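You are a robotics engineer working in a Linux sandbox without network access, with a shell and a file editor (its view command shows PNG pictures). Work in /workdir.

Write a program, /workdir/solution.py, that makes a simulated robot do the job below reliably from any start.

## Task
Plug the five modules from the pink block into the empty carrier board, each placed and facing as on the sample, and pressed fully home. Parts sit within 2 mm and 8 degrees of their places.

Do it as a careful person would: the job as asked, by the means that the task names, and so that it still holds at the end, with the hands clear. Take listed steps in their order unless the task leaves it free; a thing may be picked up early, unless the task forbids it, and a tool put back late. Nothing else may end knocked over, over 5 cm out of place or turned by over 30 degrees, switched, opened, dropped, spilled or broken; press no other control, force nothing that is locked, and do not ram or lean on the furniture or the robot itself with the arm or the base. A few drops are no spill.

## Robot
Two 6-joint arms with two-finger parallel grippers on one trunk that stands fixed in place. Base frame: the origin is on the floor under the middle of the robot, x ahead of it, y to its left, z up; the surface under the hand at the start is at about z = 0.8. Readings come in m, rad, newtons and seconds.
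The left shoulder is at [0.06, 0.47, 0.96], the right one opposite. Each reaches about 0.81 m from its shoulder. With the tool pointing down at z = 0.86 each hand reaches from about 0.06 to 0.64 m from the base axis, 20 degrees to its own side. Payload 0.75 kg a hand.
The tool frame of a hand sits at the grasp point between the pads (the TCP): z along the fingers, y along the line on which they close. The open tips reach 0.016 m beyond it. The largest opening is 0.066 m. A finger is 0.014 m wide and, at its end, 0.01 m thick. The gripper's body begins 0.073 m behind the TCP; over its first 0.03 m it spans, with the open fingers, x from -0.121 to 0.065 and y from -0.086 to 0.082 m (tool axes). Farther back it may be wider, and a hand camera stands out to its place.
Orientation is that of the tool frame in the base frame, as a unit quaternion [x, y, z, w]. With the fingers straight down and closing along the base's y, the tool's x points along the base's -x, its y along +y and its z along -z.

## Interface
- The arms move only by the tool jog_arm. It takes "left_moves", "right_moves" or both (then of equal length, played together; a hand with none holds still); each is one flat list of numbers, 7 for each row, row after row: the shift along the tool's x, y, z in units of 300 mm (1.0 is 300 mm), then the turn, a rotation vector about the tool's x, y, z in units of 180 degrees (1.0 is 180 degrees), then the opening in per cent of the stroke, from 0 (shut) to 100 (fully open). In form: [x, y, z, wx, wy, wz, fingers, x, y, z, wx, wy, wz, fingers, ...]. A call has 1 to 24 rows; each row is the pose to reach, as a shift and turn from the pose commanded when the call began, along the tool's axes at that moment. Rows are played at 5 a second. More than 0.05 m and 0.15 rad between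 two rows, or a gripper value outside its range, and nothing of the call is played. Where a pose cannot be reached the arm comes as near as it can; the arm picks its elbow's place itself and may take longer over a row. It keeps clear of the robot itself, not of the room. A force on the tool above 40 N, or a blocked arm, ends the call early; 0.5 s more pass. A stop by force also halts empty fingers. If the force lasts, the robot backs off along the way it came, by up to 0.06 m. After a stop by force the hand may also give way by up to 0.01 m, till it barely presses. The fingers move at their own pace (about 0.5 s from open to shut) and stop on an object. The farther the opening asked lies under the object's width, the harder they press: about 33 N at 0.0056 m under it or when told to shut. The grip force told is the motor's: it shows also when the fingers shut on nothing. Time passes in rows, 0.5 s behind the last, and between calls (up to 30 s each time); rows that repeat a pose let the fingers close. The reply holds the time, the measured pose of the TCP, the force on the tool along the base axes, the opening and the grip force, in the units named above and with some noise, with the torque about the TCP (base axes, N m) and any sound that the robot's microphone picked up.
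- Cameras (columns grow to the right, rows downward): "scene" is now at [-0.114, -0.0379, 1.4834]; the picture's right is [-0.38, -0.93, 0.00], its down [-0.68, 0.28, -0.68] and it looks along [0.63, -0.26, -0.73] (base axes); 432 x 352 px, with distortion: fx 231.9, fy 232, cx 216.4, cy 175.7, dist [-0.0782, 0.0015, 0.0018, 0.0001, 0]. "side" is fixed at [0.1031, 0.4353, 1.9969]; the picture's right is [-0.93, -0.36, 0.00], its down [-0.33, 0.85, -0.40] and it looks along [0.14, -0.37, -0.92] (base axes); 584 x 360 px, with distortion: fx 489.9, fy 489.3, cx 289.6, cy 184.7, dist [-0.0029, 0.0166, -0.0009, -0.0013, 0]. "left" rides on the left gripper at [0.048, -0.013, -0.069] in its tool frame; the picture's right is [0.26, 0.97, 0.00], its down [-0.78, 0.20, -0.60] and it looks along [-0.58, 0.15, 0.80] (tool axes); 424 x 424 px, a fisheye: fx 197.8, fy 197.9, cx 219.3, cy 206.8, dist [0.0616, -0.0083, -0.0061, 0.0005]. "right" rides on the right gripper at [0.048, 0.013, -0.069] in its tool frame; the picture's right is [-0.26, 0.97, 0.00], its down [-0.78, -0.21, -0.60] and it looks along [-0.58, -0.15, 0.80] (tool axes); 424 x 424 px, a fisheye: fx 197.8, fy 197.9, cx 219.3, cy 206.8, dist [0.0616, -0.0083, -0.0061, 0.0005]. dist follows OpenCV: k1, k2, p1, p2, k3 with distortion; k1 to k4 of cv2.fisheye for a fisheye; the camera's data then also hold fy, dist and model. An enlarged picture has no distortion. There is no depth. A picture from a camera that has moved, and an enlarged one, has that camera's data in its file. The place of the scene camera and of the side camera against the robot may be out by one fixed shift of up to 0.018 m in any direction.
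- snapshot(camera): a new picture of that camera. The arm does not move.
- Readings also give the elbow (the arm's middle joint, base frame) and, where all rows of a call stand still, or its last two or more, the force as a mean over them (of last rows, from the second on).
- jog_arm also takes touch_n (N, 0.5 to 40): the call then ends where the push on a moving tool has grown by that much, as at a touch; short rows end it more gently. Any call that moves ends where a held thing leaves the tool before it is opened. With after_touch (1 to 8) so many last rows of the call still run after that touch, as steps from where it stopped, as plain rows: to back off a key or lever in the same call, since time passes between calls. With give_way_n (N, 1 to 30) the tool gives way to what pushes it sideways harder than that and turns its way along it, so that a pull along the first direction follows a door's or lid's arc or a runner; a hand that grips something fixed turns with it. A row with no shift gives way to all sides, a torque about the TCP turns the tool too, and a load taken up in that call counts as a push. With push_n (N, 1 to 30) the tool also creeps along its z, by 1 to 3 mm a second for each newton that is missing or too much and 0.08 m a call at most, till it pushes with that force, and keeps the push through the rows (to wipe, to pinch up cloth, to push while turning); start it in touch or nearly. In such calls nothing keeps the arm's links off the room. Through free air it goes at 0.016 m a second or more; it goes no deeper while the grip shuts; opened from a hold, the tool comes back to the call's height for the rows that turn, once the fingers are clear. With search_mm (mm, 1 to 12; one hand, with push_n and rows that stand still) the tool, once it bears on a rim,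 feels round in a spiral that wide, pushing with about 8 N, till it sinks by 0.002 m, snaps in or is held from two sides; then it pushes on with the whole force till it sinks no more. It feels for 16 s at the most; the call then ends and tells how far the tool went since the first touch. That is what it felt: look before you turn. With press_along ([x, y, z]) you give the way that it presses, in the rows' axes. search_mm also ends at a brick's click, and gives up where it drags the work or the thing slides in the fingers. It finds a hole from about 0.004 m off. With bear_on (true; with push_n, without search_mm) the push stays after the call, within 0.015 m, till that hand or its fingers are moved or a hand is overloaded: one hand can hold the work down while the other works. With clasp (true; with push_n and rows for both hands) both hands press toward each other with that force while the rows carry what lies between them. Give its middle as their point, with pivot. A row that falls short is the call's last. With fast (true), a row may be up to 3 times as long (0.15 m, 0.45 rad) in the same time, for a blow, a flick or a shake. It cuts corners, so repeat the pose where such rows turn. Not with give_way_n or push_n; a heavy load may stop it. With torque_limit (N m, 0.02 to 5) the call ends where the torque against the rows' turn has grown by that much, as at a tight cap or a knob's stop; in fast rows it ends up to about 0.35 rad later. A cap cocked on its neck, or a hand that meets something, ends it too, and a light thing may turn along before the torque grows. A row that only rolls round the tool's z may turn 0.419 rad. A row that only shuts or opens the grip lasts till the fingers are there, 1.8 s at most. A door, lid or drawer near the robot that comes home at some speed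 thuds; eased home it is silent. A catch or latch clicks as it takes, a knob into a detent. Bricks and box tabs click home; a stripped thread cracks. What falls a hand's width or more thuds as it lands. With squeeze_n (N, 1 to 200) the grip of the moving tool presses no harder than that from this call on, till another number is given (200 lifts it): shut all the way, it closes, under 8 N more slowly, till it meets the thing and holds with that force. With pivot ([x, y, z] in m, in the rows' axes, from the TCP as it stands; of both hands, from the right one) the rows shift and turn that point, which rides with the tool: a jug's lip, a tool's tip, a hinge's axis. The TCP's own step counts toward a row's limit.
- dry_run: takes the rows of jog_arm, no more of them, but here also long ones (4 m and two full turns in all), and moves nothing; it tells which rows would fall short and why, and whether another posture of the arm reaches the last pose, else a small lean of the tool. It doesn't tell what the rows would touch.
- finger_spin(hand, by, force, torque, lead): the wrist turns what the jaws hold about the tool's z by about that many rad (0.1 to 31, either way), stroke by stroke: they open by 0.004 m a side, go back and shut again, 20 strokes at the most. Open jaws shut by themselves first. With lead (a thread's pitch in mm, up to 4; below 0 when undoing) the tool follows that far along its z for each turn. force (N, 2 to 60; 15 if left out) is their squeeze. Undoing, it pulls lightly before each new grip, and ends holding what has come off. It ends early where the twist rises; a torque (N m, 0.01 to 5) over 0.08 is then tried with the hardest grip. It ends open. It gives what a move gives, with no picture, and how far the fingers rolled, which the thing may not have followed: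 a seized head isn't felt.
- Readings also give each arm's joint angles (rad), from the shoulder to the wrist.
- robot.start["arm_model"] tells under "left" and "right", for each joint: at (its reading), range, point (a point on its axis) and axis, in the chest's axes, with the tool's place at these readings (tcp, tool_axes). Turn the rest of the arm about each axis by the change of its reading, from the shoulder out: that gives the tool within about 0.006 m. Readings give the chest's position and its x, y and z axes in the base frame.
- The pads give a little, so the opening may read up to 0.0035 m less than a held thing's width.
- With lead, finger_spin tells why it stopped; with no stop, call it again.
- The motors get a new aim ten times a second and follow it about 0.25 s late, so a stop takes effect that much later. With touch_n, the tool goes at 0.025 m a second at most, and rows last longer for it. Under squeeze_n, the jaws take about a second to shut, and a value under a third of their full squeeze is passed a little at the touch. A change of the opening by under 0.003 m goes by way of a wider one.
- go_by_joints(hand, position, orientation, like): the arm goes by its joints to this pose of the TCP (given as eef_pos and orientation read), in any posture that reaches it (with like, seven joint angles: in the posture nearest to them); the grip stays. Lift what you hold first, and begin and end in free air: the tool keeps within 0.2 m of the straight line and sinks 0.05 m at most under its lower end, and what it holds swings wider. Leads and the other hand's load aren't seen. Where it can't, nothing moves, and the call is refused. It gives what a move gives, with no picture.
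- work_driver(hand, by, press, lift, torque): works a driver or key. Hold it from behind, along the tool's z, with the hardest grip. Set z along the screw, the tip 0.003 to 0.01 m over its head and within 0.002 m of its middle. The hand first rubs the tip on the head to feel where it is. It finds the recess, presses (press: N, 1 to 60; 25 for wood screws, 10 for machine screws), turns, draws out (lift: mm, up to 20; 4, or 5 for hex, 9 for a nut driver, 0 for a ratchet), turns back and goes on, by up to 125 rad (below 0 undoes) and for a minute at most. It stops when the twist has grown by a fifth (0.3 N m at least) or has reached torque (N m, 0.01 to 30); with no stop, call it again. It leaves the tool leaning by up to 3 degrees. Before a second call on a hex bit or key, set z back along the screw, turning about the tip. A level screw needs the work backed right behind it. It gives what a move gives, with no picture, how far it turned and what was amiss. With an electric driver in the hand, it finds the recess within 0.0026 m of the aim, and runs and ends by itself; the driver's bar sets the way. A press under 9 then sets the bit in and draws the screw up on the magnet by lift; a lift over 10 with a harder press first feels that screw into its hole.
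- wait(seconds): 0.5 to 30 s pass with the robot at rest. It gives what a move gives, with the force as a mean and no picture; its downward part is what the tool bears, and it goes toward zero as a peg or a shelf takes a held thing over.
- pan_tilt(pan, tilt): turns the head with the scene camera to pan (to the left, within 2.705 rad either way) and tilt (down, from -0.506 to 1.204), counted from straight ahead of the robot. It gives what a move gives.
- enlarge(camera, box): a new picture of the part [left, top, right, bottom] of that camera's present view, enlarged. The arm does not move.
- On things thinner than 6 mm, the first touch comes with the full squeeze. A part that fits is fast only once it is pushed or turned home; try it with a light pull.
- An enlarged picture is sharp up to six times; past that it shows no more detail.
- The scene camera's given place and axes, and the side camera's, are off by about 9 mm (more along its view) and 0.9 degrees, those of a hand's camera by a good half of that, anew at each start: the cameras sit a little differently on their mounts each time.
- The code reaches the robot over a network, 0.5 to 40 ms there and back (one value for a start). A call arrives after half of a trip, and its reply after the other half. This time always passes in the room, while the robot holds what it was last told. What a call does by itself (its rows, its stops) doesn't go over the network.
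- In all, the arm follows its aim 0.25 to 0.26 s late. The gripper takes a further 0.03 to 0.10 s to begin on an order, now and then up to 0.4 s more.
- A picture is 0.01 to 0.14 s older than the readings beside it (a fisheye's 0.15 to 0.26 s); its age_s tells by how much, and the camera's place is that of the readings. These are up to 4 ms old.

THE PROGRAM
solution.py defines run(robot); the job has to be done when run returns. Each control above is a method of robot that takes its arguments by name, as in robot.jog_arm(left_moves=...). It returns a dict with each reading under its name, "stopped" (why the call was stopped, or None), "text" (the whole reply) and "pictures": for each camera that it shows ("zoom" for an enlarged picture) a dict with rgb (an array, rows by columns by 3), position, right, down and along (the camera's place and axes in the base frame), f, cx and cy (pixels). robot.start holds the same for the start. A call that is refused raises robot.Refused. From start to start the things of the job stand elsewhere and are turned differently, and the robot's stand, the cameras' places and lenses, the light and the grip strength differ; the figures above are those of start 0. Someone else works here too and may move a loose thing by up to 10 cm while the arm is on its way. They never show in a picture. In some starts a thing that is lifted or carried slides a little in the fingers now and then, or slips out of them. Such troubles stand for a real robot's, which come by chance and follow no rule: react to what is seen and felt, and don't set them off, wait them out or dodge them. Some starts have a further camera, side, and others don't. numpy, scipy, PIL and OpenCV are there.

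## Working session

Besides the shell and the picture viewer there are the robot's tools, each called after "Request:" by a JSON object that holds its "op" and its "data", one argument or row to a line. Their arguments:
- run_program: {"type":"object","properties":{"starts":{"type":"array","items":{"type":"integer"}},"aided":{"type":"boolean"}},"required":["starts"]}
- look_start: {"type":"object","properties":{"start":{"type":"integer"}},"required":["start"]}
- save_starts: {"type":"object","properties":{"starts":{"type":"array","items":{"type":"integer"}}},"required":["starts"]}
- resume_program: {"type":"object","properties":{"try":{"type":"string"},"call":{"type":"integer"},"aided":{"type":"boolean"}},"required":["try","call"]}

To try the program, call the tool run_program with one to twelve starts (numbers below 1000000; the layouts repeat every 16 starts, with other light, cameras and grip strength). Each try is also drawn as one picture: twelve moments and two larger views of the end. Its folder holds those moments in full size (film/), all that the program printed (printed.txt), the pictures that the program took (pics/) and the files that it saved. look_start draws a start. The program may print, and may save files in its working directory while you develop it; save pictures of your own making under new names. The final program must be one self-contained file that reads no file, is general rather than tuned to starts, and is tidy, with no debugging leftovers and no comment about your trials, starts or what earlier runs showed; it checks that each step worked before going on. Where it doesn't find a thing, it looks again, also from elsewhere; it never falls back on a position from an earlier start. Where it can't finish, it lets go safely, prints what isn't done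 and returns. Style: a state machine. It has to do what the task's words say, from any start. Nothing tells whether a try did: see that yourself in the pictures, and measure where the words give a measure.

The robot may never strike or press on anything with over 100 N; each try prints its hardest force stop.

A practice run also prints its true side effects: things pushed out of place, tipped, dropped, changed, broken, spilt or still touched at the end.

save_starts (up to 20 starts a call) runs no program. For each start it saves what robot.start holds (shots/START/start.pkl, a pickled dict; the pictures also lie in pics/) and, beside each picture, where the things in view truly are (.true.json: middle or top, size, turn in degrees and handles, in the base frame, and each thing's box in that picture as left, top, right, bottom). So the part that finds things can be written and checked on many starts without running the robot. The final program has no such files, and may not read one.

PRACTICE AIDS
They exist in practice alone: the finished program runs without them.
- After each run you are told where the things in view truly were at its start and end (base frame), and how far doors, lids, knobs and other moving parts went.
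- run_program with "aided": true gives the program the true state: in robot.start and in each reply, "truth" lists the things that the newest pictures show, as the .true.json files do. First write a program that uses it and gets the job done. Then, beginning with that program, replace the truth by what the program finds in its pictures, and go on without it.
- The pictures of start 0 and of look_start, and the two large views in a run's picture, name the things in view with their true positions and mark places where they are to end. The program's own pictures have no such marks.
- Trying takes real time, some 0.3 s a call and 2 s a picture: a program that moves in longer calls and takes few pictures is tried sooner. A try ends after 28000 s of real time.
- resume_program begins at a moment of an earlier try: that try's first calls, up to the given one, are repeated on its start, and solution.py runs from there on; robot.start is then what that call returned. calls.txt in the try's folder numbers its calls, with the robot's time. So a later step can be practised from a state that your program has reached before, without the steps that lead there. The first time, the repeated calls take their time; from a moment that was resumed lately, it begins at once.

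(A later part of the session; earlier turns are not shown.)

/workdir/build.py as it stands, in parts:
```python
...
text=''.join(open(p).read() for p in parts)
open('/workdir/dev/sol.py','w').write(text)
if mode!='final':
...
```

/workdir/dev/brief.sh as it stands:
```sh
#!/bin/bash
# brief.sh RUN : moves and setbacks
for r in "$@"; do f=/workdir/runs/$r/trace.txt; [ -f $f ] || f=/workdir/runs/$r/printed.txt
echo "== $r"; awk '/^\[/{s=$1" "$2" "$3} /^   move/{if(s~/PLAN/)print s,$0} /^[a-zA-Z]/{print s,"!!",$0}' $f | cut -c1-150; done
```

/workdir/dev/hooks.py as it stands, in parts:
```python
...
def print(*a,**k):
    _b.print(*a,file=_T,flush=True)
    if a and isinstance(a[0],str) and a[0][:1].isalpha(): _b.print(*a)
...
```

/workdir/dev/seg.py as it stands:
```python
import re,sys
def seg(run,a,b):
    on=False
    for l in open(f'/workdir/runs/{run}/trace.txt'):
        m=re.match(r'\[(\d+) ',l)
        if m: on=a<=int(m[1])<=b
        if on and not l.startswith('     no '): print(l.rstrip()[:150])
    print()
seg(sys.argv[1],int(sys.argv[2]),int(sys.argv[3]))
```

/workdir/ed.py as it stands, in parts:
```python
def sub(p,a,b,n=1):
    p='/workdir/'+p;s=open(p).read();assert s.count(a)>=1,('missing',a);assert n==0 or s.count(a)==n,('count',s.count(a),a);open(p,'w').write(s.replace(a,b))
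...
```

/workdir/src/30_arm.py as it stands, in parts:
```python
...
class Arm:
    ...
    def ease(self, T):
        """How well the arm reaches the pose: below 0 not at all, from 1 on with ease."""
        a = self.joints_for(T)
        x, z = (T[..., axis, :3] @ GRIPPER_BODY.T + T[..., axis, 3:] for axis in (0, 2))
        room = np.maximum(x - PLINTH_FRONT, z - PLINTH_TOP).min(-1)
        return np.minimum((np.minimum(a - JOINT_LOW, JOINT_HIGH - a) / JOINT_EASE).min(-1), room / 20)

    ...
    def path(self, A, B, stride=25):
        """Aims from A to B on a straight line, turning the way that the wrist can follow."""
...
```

Request:
{"op": "run_program", "data": {
  "starts": [403003,401001,18,28,30,40,42,53],
  "aided": true
}}

```text
start 403003: the program ran to its end; ended at 341 s after 281 calls; force stops 0; side effects: none; picture: runs/036_start403003/film.png
truly, at the start (base frame, m): purple controller module middle [0.444, -0.04, 0.808], turned 104.0 degrees; green radio module middle [0.384, 0.138, 0.808], turned 88.0 degrees; red thumbstick module middle [0.592, 0.031, 0.819], turned -163.0 degrees; blue screen module middle [0.372, -0.015, 0.807], turned 10.0 degrees; yellow keypad module middle [0.401, -0.108, 0.81], turned -46.0 degrees; pink antistatic block middle [0.478, 0.034, 0.804], turned -90.0 degrees; flux brush middle [0.65, 0.1, 0.808], turned -90.0 degrees; white trackball middle [0.603, -0.102, 0.818], turned -72.0 degrees; black parts tray middle [0.603, -0.102, 0.808], turned -72.0 degrees
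truly, at the end (base frame, m): purple controller module middle [0.503, 0.212, 0.82], turned -90.0 degrees; green radio module middle [0.503, 0.15, 0.82], turned -90.0 degrees; red thumbstick module middle [0.455, 0.235, 0.832], turned -88.0 degrees; blue screen module middle [0.455, 0.19, 0.82], turned -90.0 degrees; yellow keypad module middle [0.455, 0.145, 0.823], turned -90.0 degrees; direction pad middle [0.686, -0.437, 0.827], turned to 0.0 degrees (shut 0.0, open 5.0); gamepad front shell middle [0.686, -0.456, 0.814], turned -90.0 degrees
truly, parts that move: direction pad turns from 0 (shut) to 5 (open) degrees: 0 at the start, 0 to 0 on the way, 0 at the end
casts {'scene': (array([0.79, 0.6 , 0.48]), np.float64(1.0), np.int64(0)), 'left': (array([0.84, 1.1 , 1.43]), np.float64(1.0), np.int64(0)), 'right': (array([0.84, 1.1 , 1.43]), np.float64(0.0), np.int64(0))}
grasp (screen): the fingers were held up 4.3 mm above the grasp
All five modules are plugged in as on the sample.
wall 365 cpu 28 pictures 42

start 401001: the program ran to its end; ended at 680 s after 469 calls; force stops 0; side effects: none; picture: runs/036_start401001/film.png
truly, at the start (base frame, m): purple controller module middle [0.542, -0.017, 0.808], turned -6.0 degrees; green radio module middle [0.521, -0.139, 0.808], turned 162.0 degrees; red thumbstick module middle [0.317, 0.018, 0.812], turned 19.0 degrees; blue screen module middle [0.336, -0.075, 0.807], turned 110.0 degrees; yellow keypad module middle [0.554, 0.071, 0.81], turned 61.0 degrees; pink antistatic block middle [0.428, -0.066, 0.804], turned -90.0 degrees; white trackball middle [0.525, -0.214, 0.818], turned -62.0 degrees; black parts tray middle [0.525, -0.214, 0.808], turned -62.0 degrees;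 flux brush middle [0.6, 0.0, 0.808], turned -90.0 degrees; small green lead board middle [0.68, -0.15, 0.804], turned -90.0 degrees
truly, at the end (base frame, m): purple controller module middle [0.453, 0.112, 0.82], turned -89.0 degrees; green radio module middle [0.453, 0.05, 0.82], turned -92.0 degrees; red thumbstick module middle [0.405, 0.135, 0.832], turned -90.0 degrees; blue screen module middle [0.405, 0.09, 0.82], turned -90.0 degrees; yellow keypad module middle [0.405, 0.045, 0.823], turned -90.0 degrees; white trackball middle [0.525, -0.214, 0.818], turned -62.0 degrees; black parts tray middle [0.525, -0.214, 0.808], turned -62.0 degrees; direction pad middle [0.637, -0.537, 0.827], turned to 0.0 degrees (shut 0.0, open 5.0); gamepad front shell middle [0.636, -0.556, 0.814], turned -90.0 degrees; thumbstick cap middle [0.714, -0.52, 0.811], turned -90.0 degrees; pink antistatic block middle [0.429, -0.061, 0.804], turned -91.0 degrees; gamepad back shell middle [0.625, -0.713, 0.821], turned -90.0 degrees
truly, parts that move: direction pad turns from 0 (shut) to 5 (open) degrees: 0 at the start, 0 to 0 on the way, 0 at the end
casts {'scene': (array([1.  , 0.88, 0.56]), np.float64(1.0), np.int64(4)), 'left': (array([0.84, 1.1 , 1.43]), np.float64(0.0), np.int64(0)), 'right': (array([1.45, 1.1 , 0.88]), np.float64(1.0), np.int64(0))}
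carry (screen): the right arm stopped: stopped in row 1 (right hand): the held thing left the tool; the commanded pose is now the measured one
All five modules are plugged in as on the sample.
wall 737 cpu 126 pictures 69

start 18: the program ran to its end; ended at 394 s after 305 calls; force stops 0; side effects: none; picture: runs/036_start18/film.png
truly, at the start (base frame, m): purple controller module middle [0.502, -0.06, 0.808], turned 23.0 degrees; green radio module middle [0.284, 0.072, 0.808], turned -50.0 degrees; red thumbstick module middle [0.37, -0.151, 0.819], turned -140.0 degrees; blue screen module middle [0.431, 0.093, 0.811], turned -154.0 degrees; yellow keypad module middle [0.307, -0.144, 0.81], turned -42.0 degrees; white trackball middle [0.505, -0.125, 0.818], turned -89.0 degrees; black parts tray middle [0.505, -0.125, 0.808], turned -89.0 degrees; pink antistatic block middle [0.378, -0.016, 0.804], turned -90.0 degrees; flux brush middle [0.55, 0.05, 0.808], turned -90.0 degrees; small green lead board middle [0.63, -0.1, 0.804], turned -90.0 degrees; solder reel middle [0.697, -0.23, 0.813], turned -90.0 degrees; sponge middle [0.65, 0.07, 0.816]; direction pad middle [0.586, -0.487, 0.827], turned to 0.0 degrees (shut 0.0, open 5.0); bench cloth middle [0.623, 0.288, 0.801]; gamepad front shell middle [0.586, -0.506, 0.814], turned -90.0 degrees
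truly, at the end (base frame, m): purple controller module middle [0.403, 0.162, 0.82], turned -90.0 degrees; green radio module middle [0.403, 0.1, 0.82], turned -90.0 degrees; red thumbstick module middle [0.355, 0.185, 0.832], turned -90.0 degrees; blue screen module middle [0.355, 0.14, 0.82], turned -90.0 degrees; yellow keypad module middle [0.355, 0.095, 0.823], turned -90.0 degrees; direction pad middle [0.586, -0.487, 0.827], turned to 0.0 degrees (shut 0.0, open 5.0); gamepad front shell middle [0.586, -0.506, 0.814], turned -90.0 degrees; left rear paddle middle [0.575, -0.623, 0.83], slid to -0.0 (shut 0.0, open 0.001); gamepad back shell middle [0.575, -0.663, 0.821], turned -90.0 degrees; right rear paddle middle [0.575, -0.704, 0.83], slid to -0.0 (shut 0.0, open 0.001); bench cloth middle [0.623, 0.288, 0.801]; thumbstick cap middle [0.664, -0.47, 0.811], turned -90.0 degrees
truly, parts that move: direction pad turns from 0 (shut) to 5 (open) degrees: 0 at the start, 0 to 0 on the way, 0 at the end; left rear paddle slides from 0 (shut) to 1 (open) mm: -0 at the start, -0 to -0 on the way, -0 at the end; right rear paddle slides from 0 (shut) to 1 (open) mm: -0 at the start, -0 to -0 on the way, -0 at the end
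casts {'scene': (array([0.61, 0.8 , 1.04]), np.float64(0.0), np.int64(0)), 'left': (array([1.38, 1.21, 0.77]), np.float64(0.0), np.int64(4)), 'right': (array([1.06, 0.8 , 0.64]), np.float64(0.0), np.int64(0))}
All five modules are plugged in as on the sample.
wall 414 cpu 49 pictures 43

start 28: the program ran to its end; ended at 275 s after 227 calls; force stops 0; side effects: none; picture: runs/036_start28/film.png
truly, at the start (base frame, m): purple controller module middle [0.332, -0.084, 0.808], turned 174.0 degrees; green radio module middle [0.249, 0.125, 0.808], turned 68.0 degrees; red thumbstick module middle [0.353, 0.094, 0.819], turned -159.0 degrees; blue screen module middle [0.238, 0.032, 0.807], turned 1.0 degrees; yellow keypad module middle [0.44, 0.156, 0.81], turned 34.0 degrees; pink antistatic block middle [0.328, 0.034, 0.804], turned -90.0 degrees; white trackball middle [0.449, -0.109, 0.818], turned -88.0 degrees; black parts tray middle [0.449, -0.109, 0.808], turned -88.0 degrees; flux brush middle [0.5, 0.1, 0.808], turned -90.0 degrees; small green lead board middle [0.58, -0.05, 0.804], turned -90.0 degrees; sponge middle [0.6, 0.12, 0.816]; solder reel middle [0.647, -0.18, 0.813], turned -90.0 degrees; soldering iron middle [0.73, -0.05, 0.828], turned -90.0 degrees; iron rest middle [0.73, -0.068, 0.82], turned -90.0 degrees
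truly, at the end (base frame, m): purple controller module middle [0.353, 0.212, 0.82], turned -90.0 degrees; green radio module middle [0.353, 0.15, 0.82], turned -89.0 degrees; red thumbstick module middle [0.305, 0.235, 0.832], turned -90.0 degrees; blue screen module middle [0.305, 0.19, 0.82], turned -90.0 degrees; yellow keypad module middle [0.305, 0.145, 0.823], turned -90.0 degrees; direction pad middle [0.536, -0.437, 0.827], turned to 0.0 degrees (shut 0.0, open 5.0); left rear paddle middle [0.525, -0.573, 0.83], slid to -0.0 (shut 0.0, open 0.001); gamepad front shell middle [0.536, -0.456, 0.814], turned -90.0 degrees; gamepad back shell middle [0.525, -0.613, 0.821], turned -90.0 degrees; right rear paddle middle [0.525, -0.654, 0.83], slid to -0.0 (shut 0.0, open 0.001); bench cloth middle [0.573, 0.338, 0.801]; thumbstick cap middle [0.614, -0.42, 0.811], turned -90.0 degrees; green circuit board middle [0.622, -0.51, 0.803], turned -90.0 degrees; clear sensor lens middle [0.622, -0.444, 0.806], turned -90.0 degrees; right shoulder bumper middle [0.602, -0.587, 0.809], turned -90.0 degrees; menu key strip middle [0.596, -0.605, 0.806], turned -90.0 degrees
truly, parts that move: direction pad turns from 0 (shut) to 5 (open) degrees: 0 at the start, 0 to 0 on the way, 0 at the end; right rear paddle slides from 0 (shut) to 1 (open) mm: -0 at the start, -0 to -0 on the way, -0 at the end; left rear paddle slides from 0 (shut) to 1 (open) mm: -0 at the start, -0 to -0 on the way, -0 at the end
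casts {'scene': (array([1.06, 0.8 , 0.64]), np.float64(1.0), np.int64(4)), 'left': (array([0.75, 0.66, 0.42]), np.float64(0.0), np.int64(0)), 'right': (array([0.94, 0.74, 0.96]), np.float64(0.0), np.int64(0))}
All five modules are plugged in as on the sample.
wall 297 cpu 20 pictures 35

start 30: the program ran to its end; ended at 503 s after 361 calls; force stops 0; side effects: none; picture: runs/036_start30/film.png
truly, at the start (base frame, m): purple controller module middle [0.424, -0.168, 0.808], turned -153.0 degrees; green radio module middle [0.336, 0.021, 0.808], turned -68.0 degrees; red thumbstick module middle [0.435, -0.007, 0.819], turned -167.0 degrees; blue screen module middle [0.547, -0.045, 0.807], turned 4.0 degrees; yellow keypad module middle [0.55, 0.059, 0.81], turned -81.0 degrees; pink antistatic block middle [0.428, -0.066, 0.804], turned -90.0 degrees; white trackball middle [0.544, -0.171, 0.818], turned -93.0 degrees; black parts tray middle [0.544, -0.171, 0.808], turned -93.0 degrees; flux brush middle [0.6, 0.0, 0.808], turned -90.0 degrees; small green lead board middle [0.68, -0.15, 0.804], turned -90.0 degrees
truly, at the end (base frame, m): purple controller module middle [0.453, 0.112, 0.82], turned -90.0 degrees; green radio module middle [0.453, 0.049, 0.82], turned -90.0 degrees; red thumbstick module middle [0.405, 0.135, 0.832], turned -90.0 degrees; blue screen module middle [0.405, 0.09, 0.82], turned -90.0 degrees; yellow keypad module middle [0.405, 0.045, 0.823], turned -90.0 degrees; direction pad middle [0.636, -0.537, 0.827], turned to 0.0 degrees (shut 0.0, open 5.0); gamepad front shell middle [0.636, -0.556, 0.814], turned -90.0 degrees; white trackball middle [0.544, -0.171, 0.818], turned -93.0 degrees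; black parts tray middle [0.544, -0.171, 0.808], turned -93.0 degrees
truly, parts that move: direction pad turns from 0 (shut) to 5 (open) degrees: 0 at the start, 0 to 0 on the way, 0 at the end
casts {'scene': (array([0.61, 0.8 , 1.04]), np.float64(0.0), np.int64(0)), 'left': (array([0.61, 0.8 , 1.04]), np.float64(0.0), np.int64(0)), 'right': (array([0.71, 0.55, 0.72]), np.float64(0.0), np.int64(0))}
approach (controller): the module is not where it was
All five modules are plugged in as on the sample.
wall 535 cpu 71 pictures 56

start 40: the program ran to its end; ended at 527 s after 354 calls; force stops 0; side effects: none; picture: runs/036_start40/film.png
truly, at the start (base frame, m): purple controller module middle [0.536, -0.104, 0.808], turned 56.0 degrees; green radio module middle [0.346, -0.217, 0.808], turned 174.0 degrees; red thumbstick module middle [0.325, -0.12, 0.819], turned 48.0 degrees; blue screen module middle [0.334, 0.022, 0.807], turned 166.0 degrees; yellow keypad module middle [0.526, 0.052, 0.81], turned 138.0 degrees; pink antistatic block middle [0.428, -0.066, 0.804], turned -90.0 degrees; white trackball middle [0.487, -0.215, 0.818], turned -101.0 degrees; black parts tray middle [0.487, -0.215, 0.808], turned -101.0 degrees; flux brush middle [0.6, 0.0, 0.808], turned -90.0 degrees; small green lead board middle [0.68, -0.15, 0.804], turned -90.0 degrees
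truly, at the end (base frame, m): purple controller module middle [0.453, 0.112, 0.82], turned -90.0 degrees; green radio module middle [0.453, 0.05, 0.82], turned -90.0 degrees; red thumbstick module middle [0.405, 0.135, 0.832], turned -90.0 degrees; blue screen module middle [0.405, 0.09, 0.82], turned -90.0 degrees; yellow keypad module middle [0.405, 0.045, 0.823], turned -90.0 degrees; white trackball middle [0.487, -0.215, 0.818], turned -101.0 degrees; black parts tray middle [0.487, -0.215, 0.808], turned -101.0 degrees; direction pad middle [0.637, -0.537, 0.827], turned to 0.0 degrees (shut 0.0, open 5.0); gamepad front shell middle [0.636, -0.556, 0.814], turned -90.0 degrees
truly, parts that move: direction pad turns from 0 (shut) to 5 (open) degrees: 0 at the start, 0 to 0 on the way, 0 at the end
casts {'scene': (array([1.18, 0.92, 1.2 ]), np.float64(1.0), np.int64(0)), 'left': (array([0.82, 1.05, 0.85]), np.float64(0.0), np.int64(4)), 'right': (array([0.79, 0.6 , 0.48]), np.float64(1.0), np.int64(0))}
approach (radio): the module is not where it was
All five modules are plugged in as on the sample.
wall 553 cpu 95 pictures 58

start 42: the program ran to its end; ended at 420 s after 316 calls; force stops 0; side effects: none; picture: runs/036_start42/film.png
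truly, at the start (base frame, m): purple controller module middle [0.489, 0.127, 0.808], turned 164.0 degrees; green radio module middle [0.315, 0.054, 0.808], turned 5.0 degrees; red thumbstick module middle [0.498, -0.069, 0.819], turned -90.0 degrees; blue screen module middle [0.493, 0.069, 0.807], turned 99.0 degrees; yellow keypad module middle [0.347, -0.128, 0.81], turned 39.0 degrees; pink antistatic block middle [0.378, -0.016, 0.804], turned -90.0 degrees; white trackball middle [0.482, -0.133, 0.818], turned -109.0 degrees; black parts tray middle [0.482, -0.133, 0.808], turned -109.0 degrees; flux brush middle [0.55, 0.05, 0.808], turned -90.0 degrees; small green lead board middle [0.63, -0.1, 0.804], turned -90.0 degrees; sponge middle [0.65, 0.07, 0.816]; solder reel middle [0.697, -0.23, 0.813], turned -90.0 degrees
truly, at the end (base frame, m): purple controller module middle [0.403, 0.162, 0.82], turned -90.0 degrees; green radio module middle [0.403, 0.1, 0.82], turned -90.0 degrees; red thumbstick module middle [0.355, 0.185, 0.832], turned -91.0 degrees; blue screen module middle [0.355, 0.14, 0.82], turned -90.0 degrees; yellow keypad module middle [0.355, 0.095, 0.823], turned -91.0 degrees; direction pad middle [0.587, -0.487, 0.827], turned to 0.0 degrees (shut 0.0, open 5.0); gamepad front shell middle [0.586, -0.506, 0.814], turned -90.0 degrees; gamepad back shell middle [0.575, -0.663, 0.821], turned -90.0 degrees; bench cloth middle [0.623, 0.288, 0.801]; right rear paddle middle [0.575, -0.703, 0.83], slid to -0.0 (shut 0.0, open 0.001); thumbstick cap middle [0.664, -0.47, 0.811], turned -90.0 degrees; white trackball middle [0.482, -0.133, 0.818], turned -109.0 degrees; black parts tray middle [0.482, -0.133, 0.808], turned -109.0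 degrees; green circuit board middle [0.673, -0.56, 0.803], turned -90.0 degrees; grid mat middle [0.677, -0.55, 0.801], turned -90.0 degrees; right shoulder bumper middle [0.653, -0.637, 0.809], turned -90.0 degrees
truly, parts that move: direction pad turns from 0 (shut) to 5 (open) degrees: 0 at the start, 0 to 0 on the way, 0 at the end; right rear paddle slides from 0 (shut) to 1 (open) mm: -0 at the start, -0 to -0 on the way, -0 at the end
casts {'scene': (array([0.82, 1.05, 0.85]), np.float64(0.0), np.int64(0)), 'left': (array([0.49, 0.63, 0.51]), np.float64(0.0), np.int64(0)), 'right': (array([0.82, 1.05, 0.85]), np.float64(0.0), np.int64(0))}
approach (controller): the module is not where it was
All five modules are plugged in as on the sample.
wall 440 cpu 44 pictures 45

start 53: the program ran to its end; ended at 358 s after 271 calls; force stops 0; side effects: none; picture: runs/036_start53/film.png
truly, at the start (base frame, m): purple controller module middle [0.295, -0.184, 0.808], turned -22.0 degrees; green radio module middle [0.442, -0.027, 0.808], turned 90.0 degrees; red thumbstick module middle [0.22, -0.046, 0.819], turned 0.0 degrees; blue screen module middle [0.442, 0.078, 0.807], turned 36.0 degrees; yellow keypad module middle [0.243, 0.041, 0.81], turned -170.0 degrees; white trackball middle [0.388, -0.208, 0.818], turned -88.0 degrees; black parts tray middle [0.388, -0.208, 0.808], turned -88.0 degrees; pink antistatic block middle [0.328, -0.066, 0.804], turned -90.0 degrees; flux brush middle [0.5, 0.0, 0.808], turned -90.0 degrees; bench cloth middle [0.573, 0.238, 0.801]; sponge middle [0.6, 0.02, 0.816]; small green lead board middle [0.58, -0.15, 0.804], turned -90.0 degrees; solder reel middle [0.647, -0.28, 0.813],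 turned -90.0 degrees
truly, at the end (base frame, m): purple controller module middle [0.353, 0.112, 0.82], turned -90.0 degrees; green radio module middle [0.353, 0.05, 0.82], turned -89.0 degrees; red thumbstick module middle [0.305, 0.135, 0.832], turned -90.0 degrees; blue screen module middle [0.305, 0.09, 0.82], turned -90.0 degrees; yellow keypad module middle [0.305, 0.045, 0.823], turned -90.0 degrees; direction pad middle [0.537, -0.537, 0.827], turned to 0.0 degrees (shut 0.0, open 5.0); gamepad front shell middle [0.536, -0.556, 0.814], turned -90.0 degrees; white trackball middle [0.388, -0.208, 0.818], turned -88.0 degrees; black parts tray middle [0.388, -0.208, 0.808], turned -88.0 degrees; left rear paddle middle [0.525, -0.673, 0.83], slid to -0.0 (shut 0.0, open 0.001); thumbstick cap middle [0.614, -0.52, 0.811], turned -90.0 degrees; gamepad back shell middle [0.525, -0.713, 0.821], turned -90.0 degrees; clear sensor lens middle [0.623, -0.544, 0.806], turned -90.0 degrees; bench cloth middle [0.573, 0.238, 0.801]; green circuit board middle [0.623, -0.61, 0.803], turned -90.0 degrees; grid mat middle [0.627, -0.6, 0.801], turned -90.0 degrees
truly, parts that move: direction pad turns from 0 (shut) to 5 (open) degrees: 0 at the start, 0 to 0 on the way, 0 at the end; left rear paddle slides from 0 (shut) to 1 (open) mm: -0 at the start, -0 to -0 on the way, -0 at the end; right rear paddle slides from 0 (shut) to 1 (open) mm: -0 at the start, -0 to -0 on the way, -0 at the end
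casts {'scene': (array([0.94, 0.74, 0.96]), np.float64(0.0), np.int64(0)), 'left': (array([0.71, 0.55, 0.72]), np.float64(0.0), np.int64(4)), 'right': (array([0.61, 0.8 , 1.04]), np.float64(0.0), np.int64(0))}
All five modules are plugged in as on the sample.
wall 380 cpu 38 pictures 40
```

```bash
cd /workdir; for r in 403003 18 30; do grep gains runs/036_start$r/trace.txt | tr '\n' ' '; echo; done; cat > dev/moves.py <<'E'
import pickle,numpy as np,sys
L=pickle.load(open(f'/workdir/runs/{sys.argv[1]}/log.pkl','rb'));lo,hi=int(sys.argv[2]),int(sys.argv[3]);key=sys.argv[4] if sys.argv[4:] else ''
i=-1;last={}
for n,k,r,w in L:
    if n=='note': continue
    i+=1
    for t in r.get('truth',[]) or []:
        if ('module' in t['name'] or 'pink' in t['name']) and key in t['name']:
            c=np.round(np.array(t.get('centre',t.get('middle')))*1000)
            if t['name'] not in last or np.abs(c-last[t['name']]).max()>2.5:
                if lo<=i<=hi:print(i,t['name'],c,t.get('yaw'),t.get('tilt'))
                last[t['name']]=c
E
bash dev/brief.sh 036_start401001 036_start30 036_start40 036_start42 | grep -B1 -A1 '!!' | cut -c1-130
```

```text
     gains scene [0.8  1.04 1.27]      gains left [0.98 1.03 1.  ]      gains left [0.96 1.03 1.01]      gains left [1.03 1.01 0.97]      gains right [1.21 0.95 0.89]      gains right [1.17 0.96 0.91]      gains right [1.19 0.96 0.9 ] 
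     gains scene [1.31 1.   0.8 ]      gains left [0.81 0.89 1.54]      gains left [0.87 0.89 1.46]      gains left [0.88 0.9  1.42]      gains right [0.78 1.03 1.34]      gains right [0.78 1.03 1.34]      gains right [0.78 1.03 1.33] 
     gains scene [1.35 1.02 0.78]      gains left [1.38 1.02 0.77]      gains left [1.39 1.02 0.77]      gains left [1.39 1.02 0.77]      gains right [0.96 1.2  0.88]      gains right [0.97 1.2  0.88]      gains right [0.96 1.2  0.89] 
== 036_start401001
[0 t0] SURVEY !! casts {'scene': (array([1.  , 0.88, 0.56]), np.float64(1.0), np.int64(4)), 'left': (array([0.84, 1.1 , 1.43]), np
[52 t90] PLAN    move blue RY c9.7 g1.5 d2.5 0/1.30>1/0.82 REST1
[66 t132] CARRY !! carry (screen): the right arm stopped: stopped in row 1 (right hand): the held thing left the tool; the command
[89 t191] PLAN    move blue LY c3.9 g0.0 d5.5 -37/0.79>12/0.89 
--
[420 t618] PLAN    move red LY c1.6 g0.0 d5.5 -17/0.83>-18/1.01 
[466 t670] CHECK !! All five modules are plugged in as on the sample.
[466 t670] CHECK !! wall 737 cpu 126 pictures 69
== 036_start30
[0 t0] SURVEY !! casts {'scene': (array([0.61, 0.8 , 1.04]), np.float64(0.0), np.int64(0)), 'left': (array([0.61, 0.8 , 1.04]), np
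[46 t82] PLAN    move green LY c0.3 g0.0 d5.5 -6/1.17>-6/0.81 
--
[220 t294] PLAN    move purple LY c2.5 g0.0 d5.5 -17/0.69>-18/1.28 
[220 t294] APPROACH !! approach (controller): the module is not where it was
[239 t341] PLAN    move red LX c7.8 g3.5 d2.5 -12/0.73>-12/1.47 
--
[310 t433] PLAN    move purple LX c4.2 g1.0 d5.5 18/0.89>-29/1.44 
[358 t494] CHECK !! All five modules are plugged in as on the sample.
[358 t494] CHECK !! wall 535 cpu 71 pictures 56
== 036_start40
[0 t0] SURVEY !! casts {'scene': (array([1.18, 0.92, 1.2 ]), np.float64(1.0), np.int64(0)), 'left': (array([0.82, 1.05, 0.85]), np
[54 t91] PLAN    move blue LY c0.0 g0.0 d5.5 0/1.05>0/1.12 
[89 t154] PLAN    move green RY c5.8 g0.0 d5.5 -30/2.04>-29/0.66 
[89 t154] APPROACH !! approach (radio): the module is not where it was
[101 t177] PLAN    move purple RY c7.9 g0.0 d5.5 12/0.74>12/0.88 REST0
--
[310 t466] PLAN    move red LY c1.6 g0.0 d5.5 -17/0.87>-18/1.02 
[350 t515] CHECK !! All five modules are plugged in as on the sample.
[350 t515] CHECK !! wall 553 cpu 95 pictures 58
== 036_start42
[0 t0] SURVEY !! casts {'scene': (array([0.82, 1.05, 0.85]), np.float64(0.0), np.int64(0)), 'left': (array([0.49, 0.63, 0.51]), np
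[44 t80] PLAN    move blue LY c0.8 g0.0 d5.5 -11/0.80>-12/1.30 
[85 t128] PLAN    move purple LY c0.0 g0.0 d5.5 0/0.85>0/1.39 
[85 t128] APPROACH !! approach (controller): the module is not where it was
[92 t145] PLAN    move green LX c1.0 g1.0 d5.5 0/1.24>0/1.15 
--
[271 t365] PLAN    move purple LY c0.0 g0.0 d5.5 0/0.91>0/1.40 
[313 t413] CHECK !! All five modules are plugged in as on the sample.
[313 t413] CHECK !! wall 440 cpu 44 pictures 45
```

```bash
cd /workdir && python3 dev/seg.py 036_start401001 52 70 | cut -c1-140; python3 dev/moves.py 036_start401001 0 95 blue; python3 dev/moves.py 036_start30 0 240 purple;python3 dev/moves.py 036_start40 0 100 green;python3 dev/moves.py 036_start42 0 100 purple; python3 dev/seg.py 036_start30 220 238 | grep -v '^     fit [ir]' | cut -c1-120
```

```text
[52 t90] PLAN
   move blue RY c9.7 g1.5 d2.5 0/1.30>1/0.82 REST1
[52 t90] APPROACH blue
     arrive 2.0 0.4 ['travel', 'approach']
     fit identify blue e0.99 c0.85 d0.24 [304.9 -91.8 813.3] yaw 110.2 tilt 0.0
     fit follow_block block e0.34 c0.00 d0.83 [402.5 -82.8 809.6] yaw -89.8 tilt 0.1
     fit follow_block block e0.85 c0.00 d0.31 [397.2 -82.9 809.8] yaw -90.2 tilt 0.2
   move blue RY c9.6 g1.5 d2.5 0/1.33>1/0.86 REST1
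[54 t119] GRASP blue
     arrive 5.8 1.0 ['lower', 'grasp']
        [ 1.2 -0.  19.3] 6.0
        [-0.3 -0.1 10.5] 5.0
        [-0.3 -0.3  8.4] 4.9
        [-0.3  0.1  2.7] 5.4
        [-0.1  0.6  1.3] 7.6
        [0.2 1.  1.1] 9.0
        [0.3 1.3 0.7] 10.4
        [0.2 1.2 0.6] 10.8
        [0.2 1.2 0.6] 10.5
   grip -1.0 mm 29.8 N
   gap -1.0 held [-1.1  0.   1.1  0.5 -0.1 -0.2]
[66 t132] CARRY blue
carry (screen): the right arm stopped: stopped in row 1 (right hand): the held thing left the tool; the commanded pose is now the measured o
[70 t140] RECOVER blue
     arrive 7.8 1.3 ['back_off', 'recover']

0 blue screen module [336. -75. 807.] 110.0 0
69 blue screen module [387. -48. 832.] -121.0 31
70 blue screen module [401. -44. 821.] -110.0 56
0 purple controller module [ 424. -168.  808.] -153.0 0
204 purple controller module [402. -68. 832.] -50.0 4
206 purple controller module [401. -68. 819.] -50.0 1
208 purple controller module [405. -66. 819.] -50.0 0
223 purple controller module [413. -65. 817.] -49.0 0
224 purple controller module [461. -60. 815.] -52.0 49
0 green radio module [ 346. -217.  808.] 174.0 0
91 green radio module [ 412. -261.  808.] 172.0 0
92 green radio module [ 424. -270.  808.] 172.0 0
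0 purple controller module [489. 127. 808.] 164.0 0
86 purple controller module [484.  69. 806.] 166.0 49
[220 t294] PLAN purple
   move purple LY c2.5 g0.0 d5.5 -17/0.69>-18/1.28
[220 t294] APPROACH purple
     arrive 3.5 1.0 ['travel', 'park']
     arrive 3.2 0.5 ['travel', 'approach']
approach (controller): the module is not where it was
[225 t307] RECOVER purple
     arrive 6.7 0.6 ['back_off', 'recover']
[227 t311] SEARCH
     arrive 4.5 0.9 ['travel', 'park']
     fit follow_block block e0.95 c0.00 d0.88 [442.6 -80.2 810.1] yaw -90.0 tilt 0.9
     arrive 1.7 0.6 ['travel', 'hand_views']
```

```bash
cd /workdir && python3 - <<'E'
import pickle,numpy as np
np.set_printoptions(precision=1,suppress=True)
L=[x for x in pickle.load(open('/workdir/runs/036_start401001/log.pkl','rb')) if x[0]!='note']
for i in range(62,72):
    n,k,r,w=L[i]
    t=[t for t in r.get('truth',[]) if 'blue' in t['name']]
    print(i,n,w[:30],{a:b for a,b in k.items() if 'moves' not in a},len(k.get('right_moves',[]))//7,r.get('t'),np.array(r.get('right_eef_pos',[0]))*1000,r.get('right_finger_gap'),r.get('right_grasp_force'),r.get('right_force'),r.get('heard'),[(x['centre'],x.get('yaw'),x.get('tilt')) for x in t])
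print(np.reshape(L[69][1]['right_moves'],(-1,7))[:4]*[300,300,300,180,180,180,1])
E
grep -l "held thing left" runs/*/printed.txt; grep -h -E "held thing left|left the fingers" runs/*/printed.txt | cut -c1-80 | sort | uniq -c
```

```text
62 jog_arm _call<play<steer<g<lower {} 1 128.7 [330.4 -64.7 826.5] 0.0396 0.0 [4.0, 5.6, 10.4] None [([0.336, -0.075, 0.807], 110.0, 0)]
63 jog_arm _call<play<steer<g<lower {} 1 129.4 [330.3 -64.8 826.4] 0.0399 0.1 [2.0, 4.4, 10.8] None [([0.336, -0.075, 0.807], 110.0, 0)]
64 jog_arm _call<play<steer<g<lower {} 1 130.1 [330.3 -64.8 826.4] 0.04 0.0 [1.9, 3.1, 10.5] None [([0.336, -0.075, 0.807], 110.0, 0)]
65 jog_arm _call<play<grip<grasp<g {} 1 130.8 [330.3 -64.8 826.7] 0.04 0.0 [5.3, 7.3, 4.5] None [([0.336, -0.075, 0.807], 110.0, 0)]
66 jog_arm _call<play<grip<grasp<g {'squeeze_n': 200} 3 132.1 [330.8 -64.6 826.9] 0.029 29.8 [3.2, 4.4, 1.3] None [([0.337, -0.075, 0.808], 110.0, 1)]
67 jog_arm _call<play<grip<carry<g {} 1 132.8 [330.8 -64.6 826.9] 0.029 30.0 [2.9, 4.1, 1.1] None [([0.337, -0.075, 0.808], 110.0, 1)]
68 jog_arm _call<play<grip<carry<g {'squeeze_n': 8} 3 133.9 [330.8 -64.7 826.9] 0.0293 10.5 [2.1, 2.3, 1.5] None [([0.337, -0.075, 0.808], 110.0, 1)]
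69 jog_arm _call<play<move<g<travel {} 24 139.3 [380.6 -38.2 873. ] 0.0264 0.0 [-14.7, -17.3, -1.4] None [([0.387, -0.048, 0.832], -121.0, 31)]
70 jog_arm _call<play<move<g<travel {} 10 139.9 [381.2 -38.1 872.3] 0.0176 0.1 [2.3, 1.1, 0.7] None [([0.401, -0.044, 0.821], -110.0, 56)]
71 wait _call<recover<g<run<run {'seconds': 1} 0 141.4 [381.2 -38.2 872.3] 0.0 0.2 [-3.0, -4.1, -0.5] None [([0.401, -0.044, 0.821], -110.0, 56)]
[[  3.6   6.  -11.2  -1.3   0.9   0.1   0. ]
 [  4.8   6.2 -32.8  -1.3   1.    0.    0. ]
 [  7.7   4.8 -54.3  -1.2   1.1  -0.4   0. ]
 [  4.    6.7 -41.5  -0.    0.1  -6.3   0. ]]
runs/017_start38/printed.txt
runs/027_start330004/printed.txt
runs/031_start64/printed.txt
runs/032_start330004/printed.txt
runs/036_start401001/printed.txt
      1 carry (keypad): the left arm stopped: stopped in row 5 (left hand): the held thi
      1 carry (screen): the left arm stopped: stopped in row 11 (left hand): the held th
      1 carry (screen): the right arm stopped: stopped in row 1 (right hand): the held t
      1 carry (thumbstick): the right arm stopped: stopped in row 16 (right hand): the h
      1 search: the left arm stopped: stopped in row 7 (left hand): the held thing left 
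```

```bash
cd /workdir && cat > /tmp/e.py <<'E'
import sys; sys.path[:0]=['/workdir','/workdir/dev']
from ed import *
sub('src/30_arm.py',"T[..., axis, 3:] for axis in (0, 2))","T[..., axis, 3:] - self.errors[12 + axis] for axis in (0, 2))")
E
python3 /tmp/e.py && python3 build.py final && awk 'length>120' solution.py; grep -n -A7 "def ease" solution.py; cd dev && python3 tp.py 1 5 12 | cut -c1-260; cd .. && cp solution.py dev/solution_037.py && rm -rf dev/src_037 && cp -r src dev/src_037
```

```text
716:    def ease(self, T):
717-        """How well the arm reaches the pose: below 0 not at all, from 1 on with ease."""
718-        a = self.joints_for(T)
719-        x, z = (T[..., axis, :3] @ GRIPPER_BODY.T + T[..., axis, 3:] - self.errors[12 + axis] for axis in (0, 2))
720-        room = np.maximum(x - PLINTH_FRONT, z - PLINTH_TOP).min(-1)
721-        return np.minimum((np.minimum(a - JOINT_LOW, JOINT_HIGH - a) / JOINT_EASE).min(-1), room / 20)
722-
723-    def learn(self, view, seen, known):
plan: the keypad module is out of reach
1 3s blu LY c3.0 g1.5 0/1.58>0/1.76  | pur LY c0.0 g0.0 0/0.87>0/1.69  | red LY c0.7 g0.0 -12/0.90>-12/1.77  | gre LX c1.0 g1.0 0/1.15>0/1.49  | STUCK
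5 12s blu LY c0.0 g0.0 0/0.86>0/1.39  | yel LY c0.0 g0.0 0/1.36>0/1.18  | pur RY c3.8 g0.0 24/1.67>24/0.70  | gre RY c6.9 g0.0 -12/0.82>-12/1.34 REST0 | gre LX c1.2 g1.0 -6/0.89>-6/0.97  | red LY c0.0 g0.0 0/0.91>0/1.57 
12 3s blu LY c0.0 g0.0 0/1.33>0/1.76  | yel LY c0.0 g0.0 0/1.22>0/1.61  | gre LY c1.9 g0.0 0/1.71>0/1.49  | pur LX c3.1 g1.0 -18/0.73>-18/1.89  | red LX c6.5 g3.5 0/1.31>0/1.90 
```

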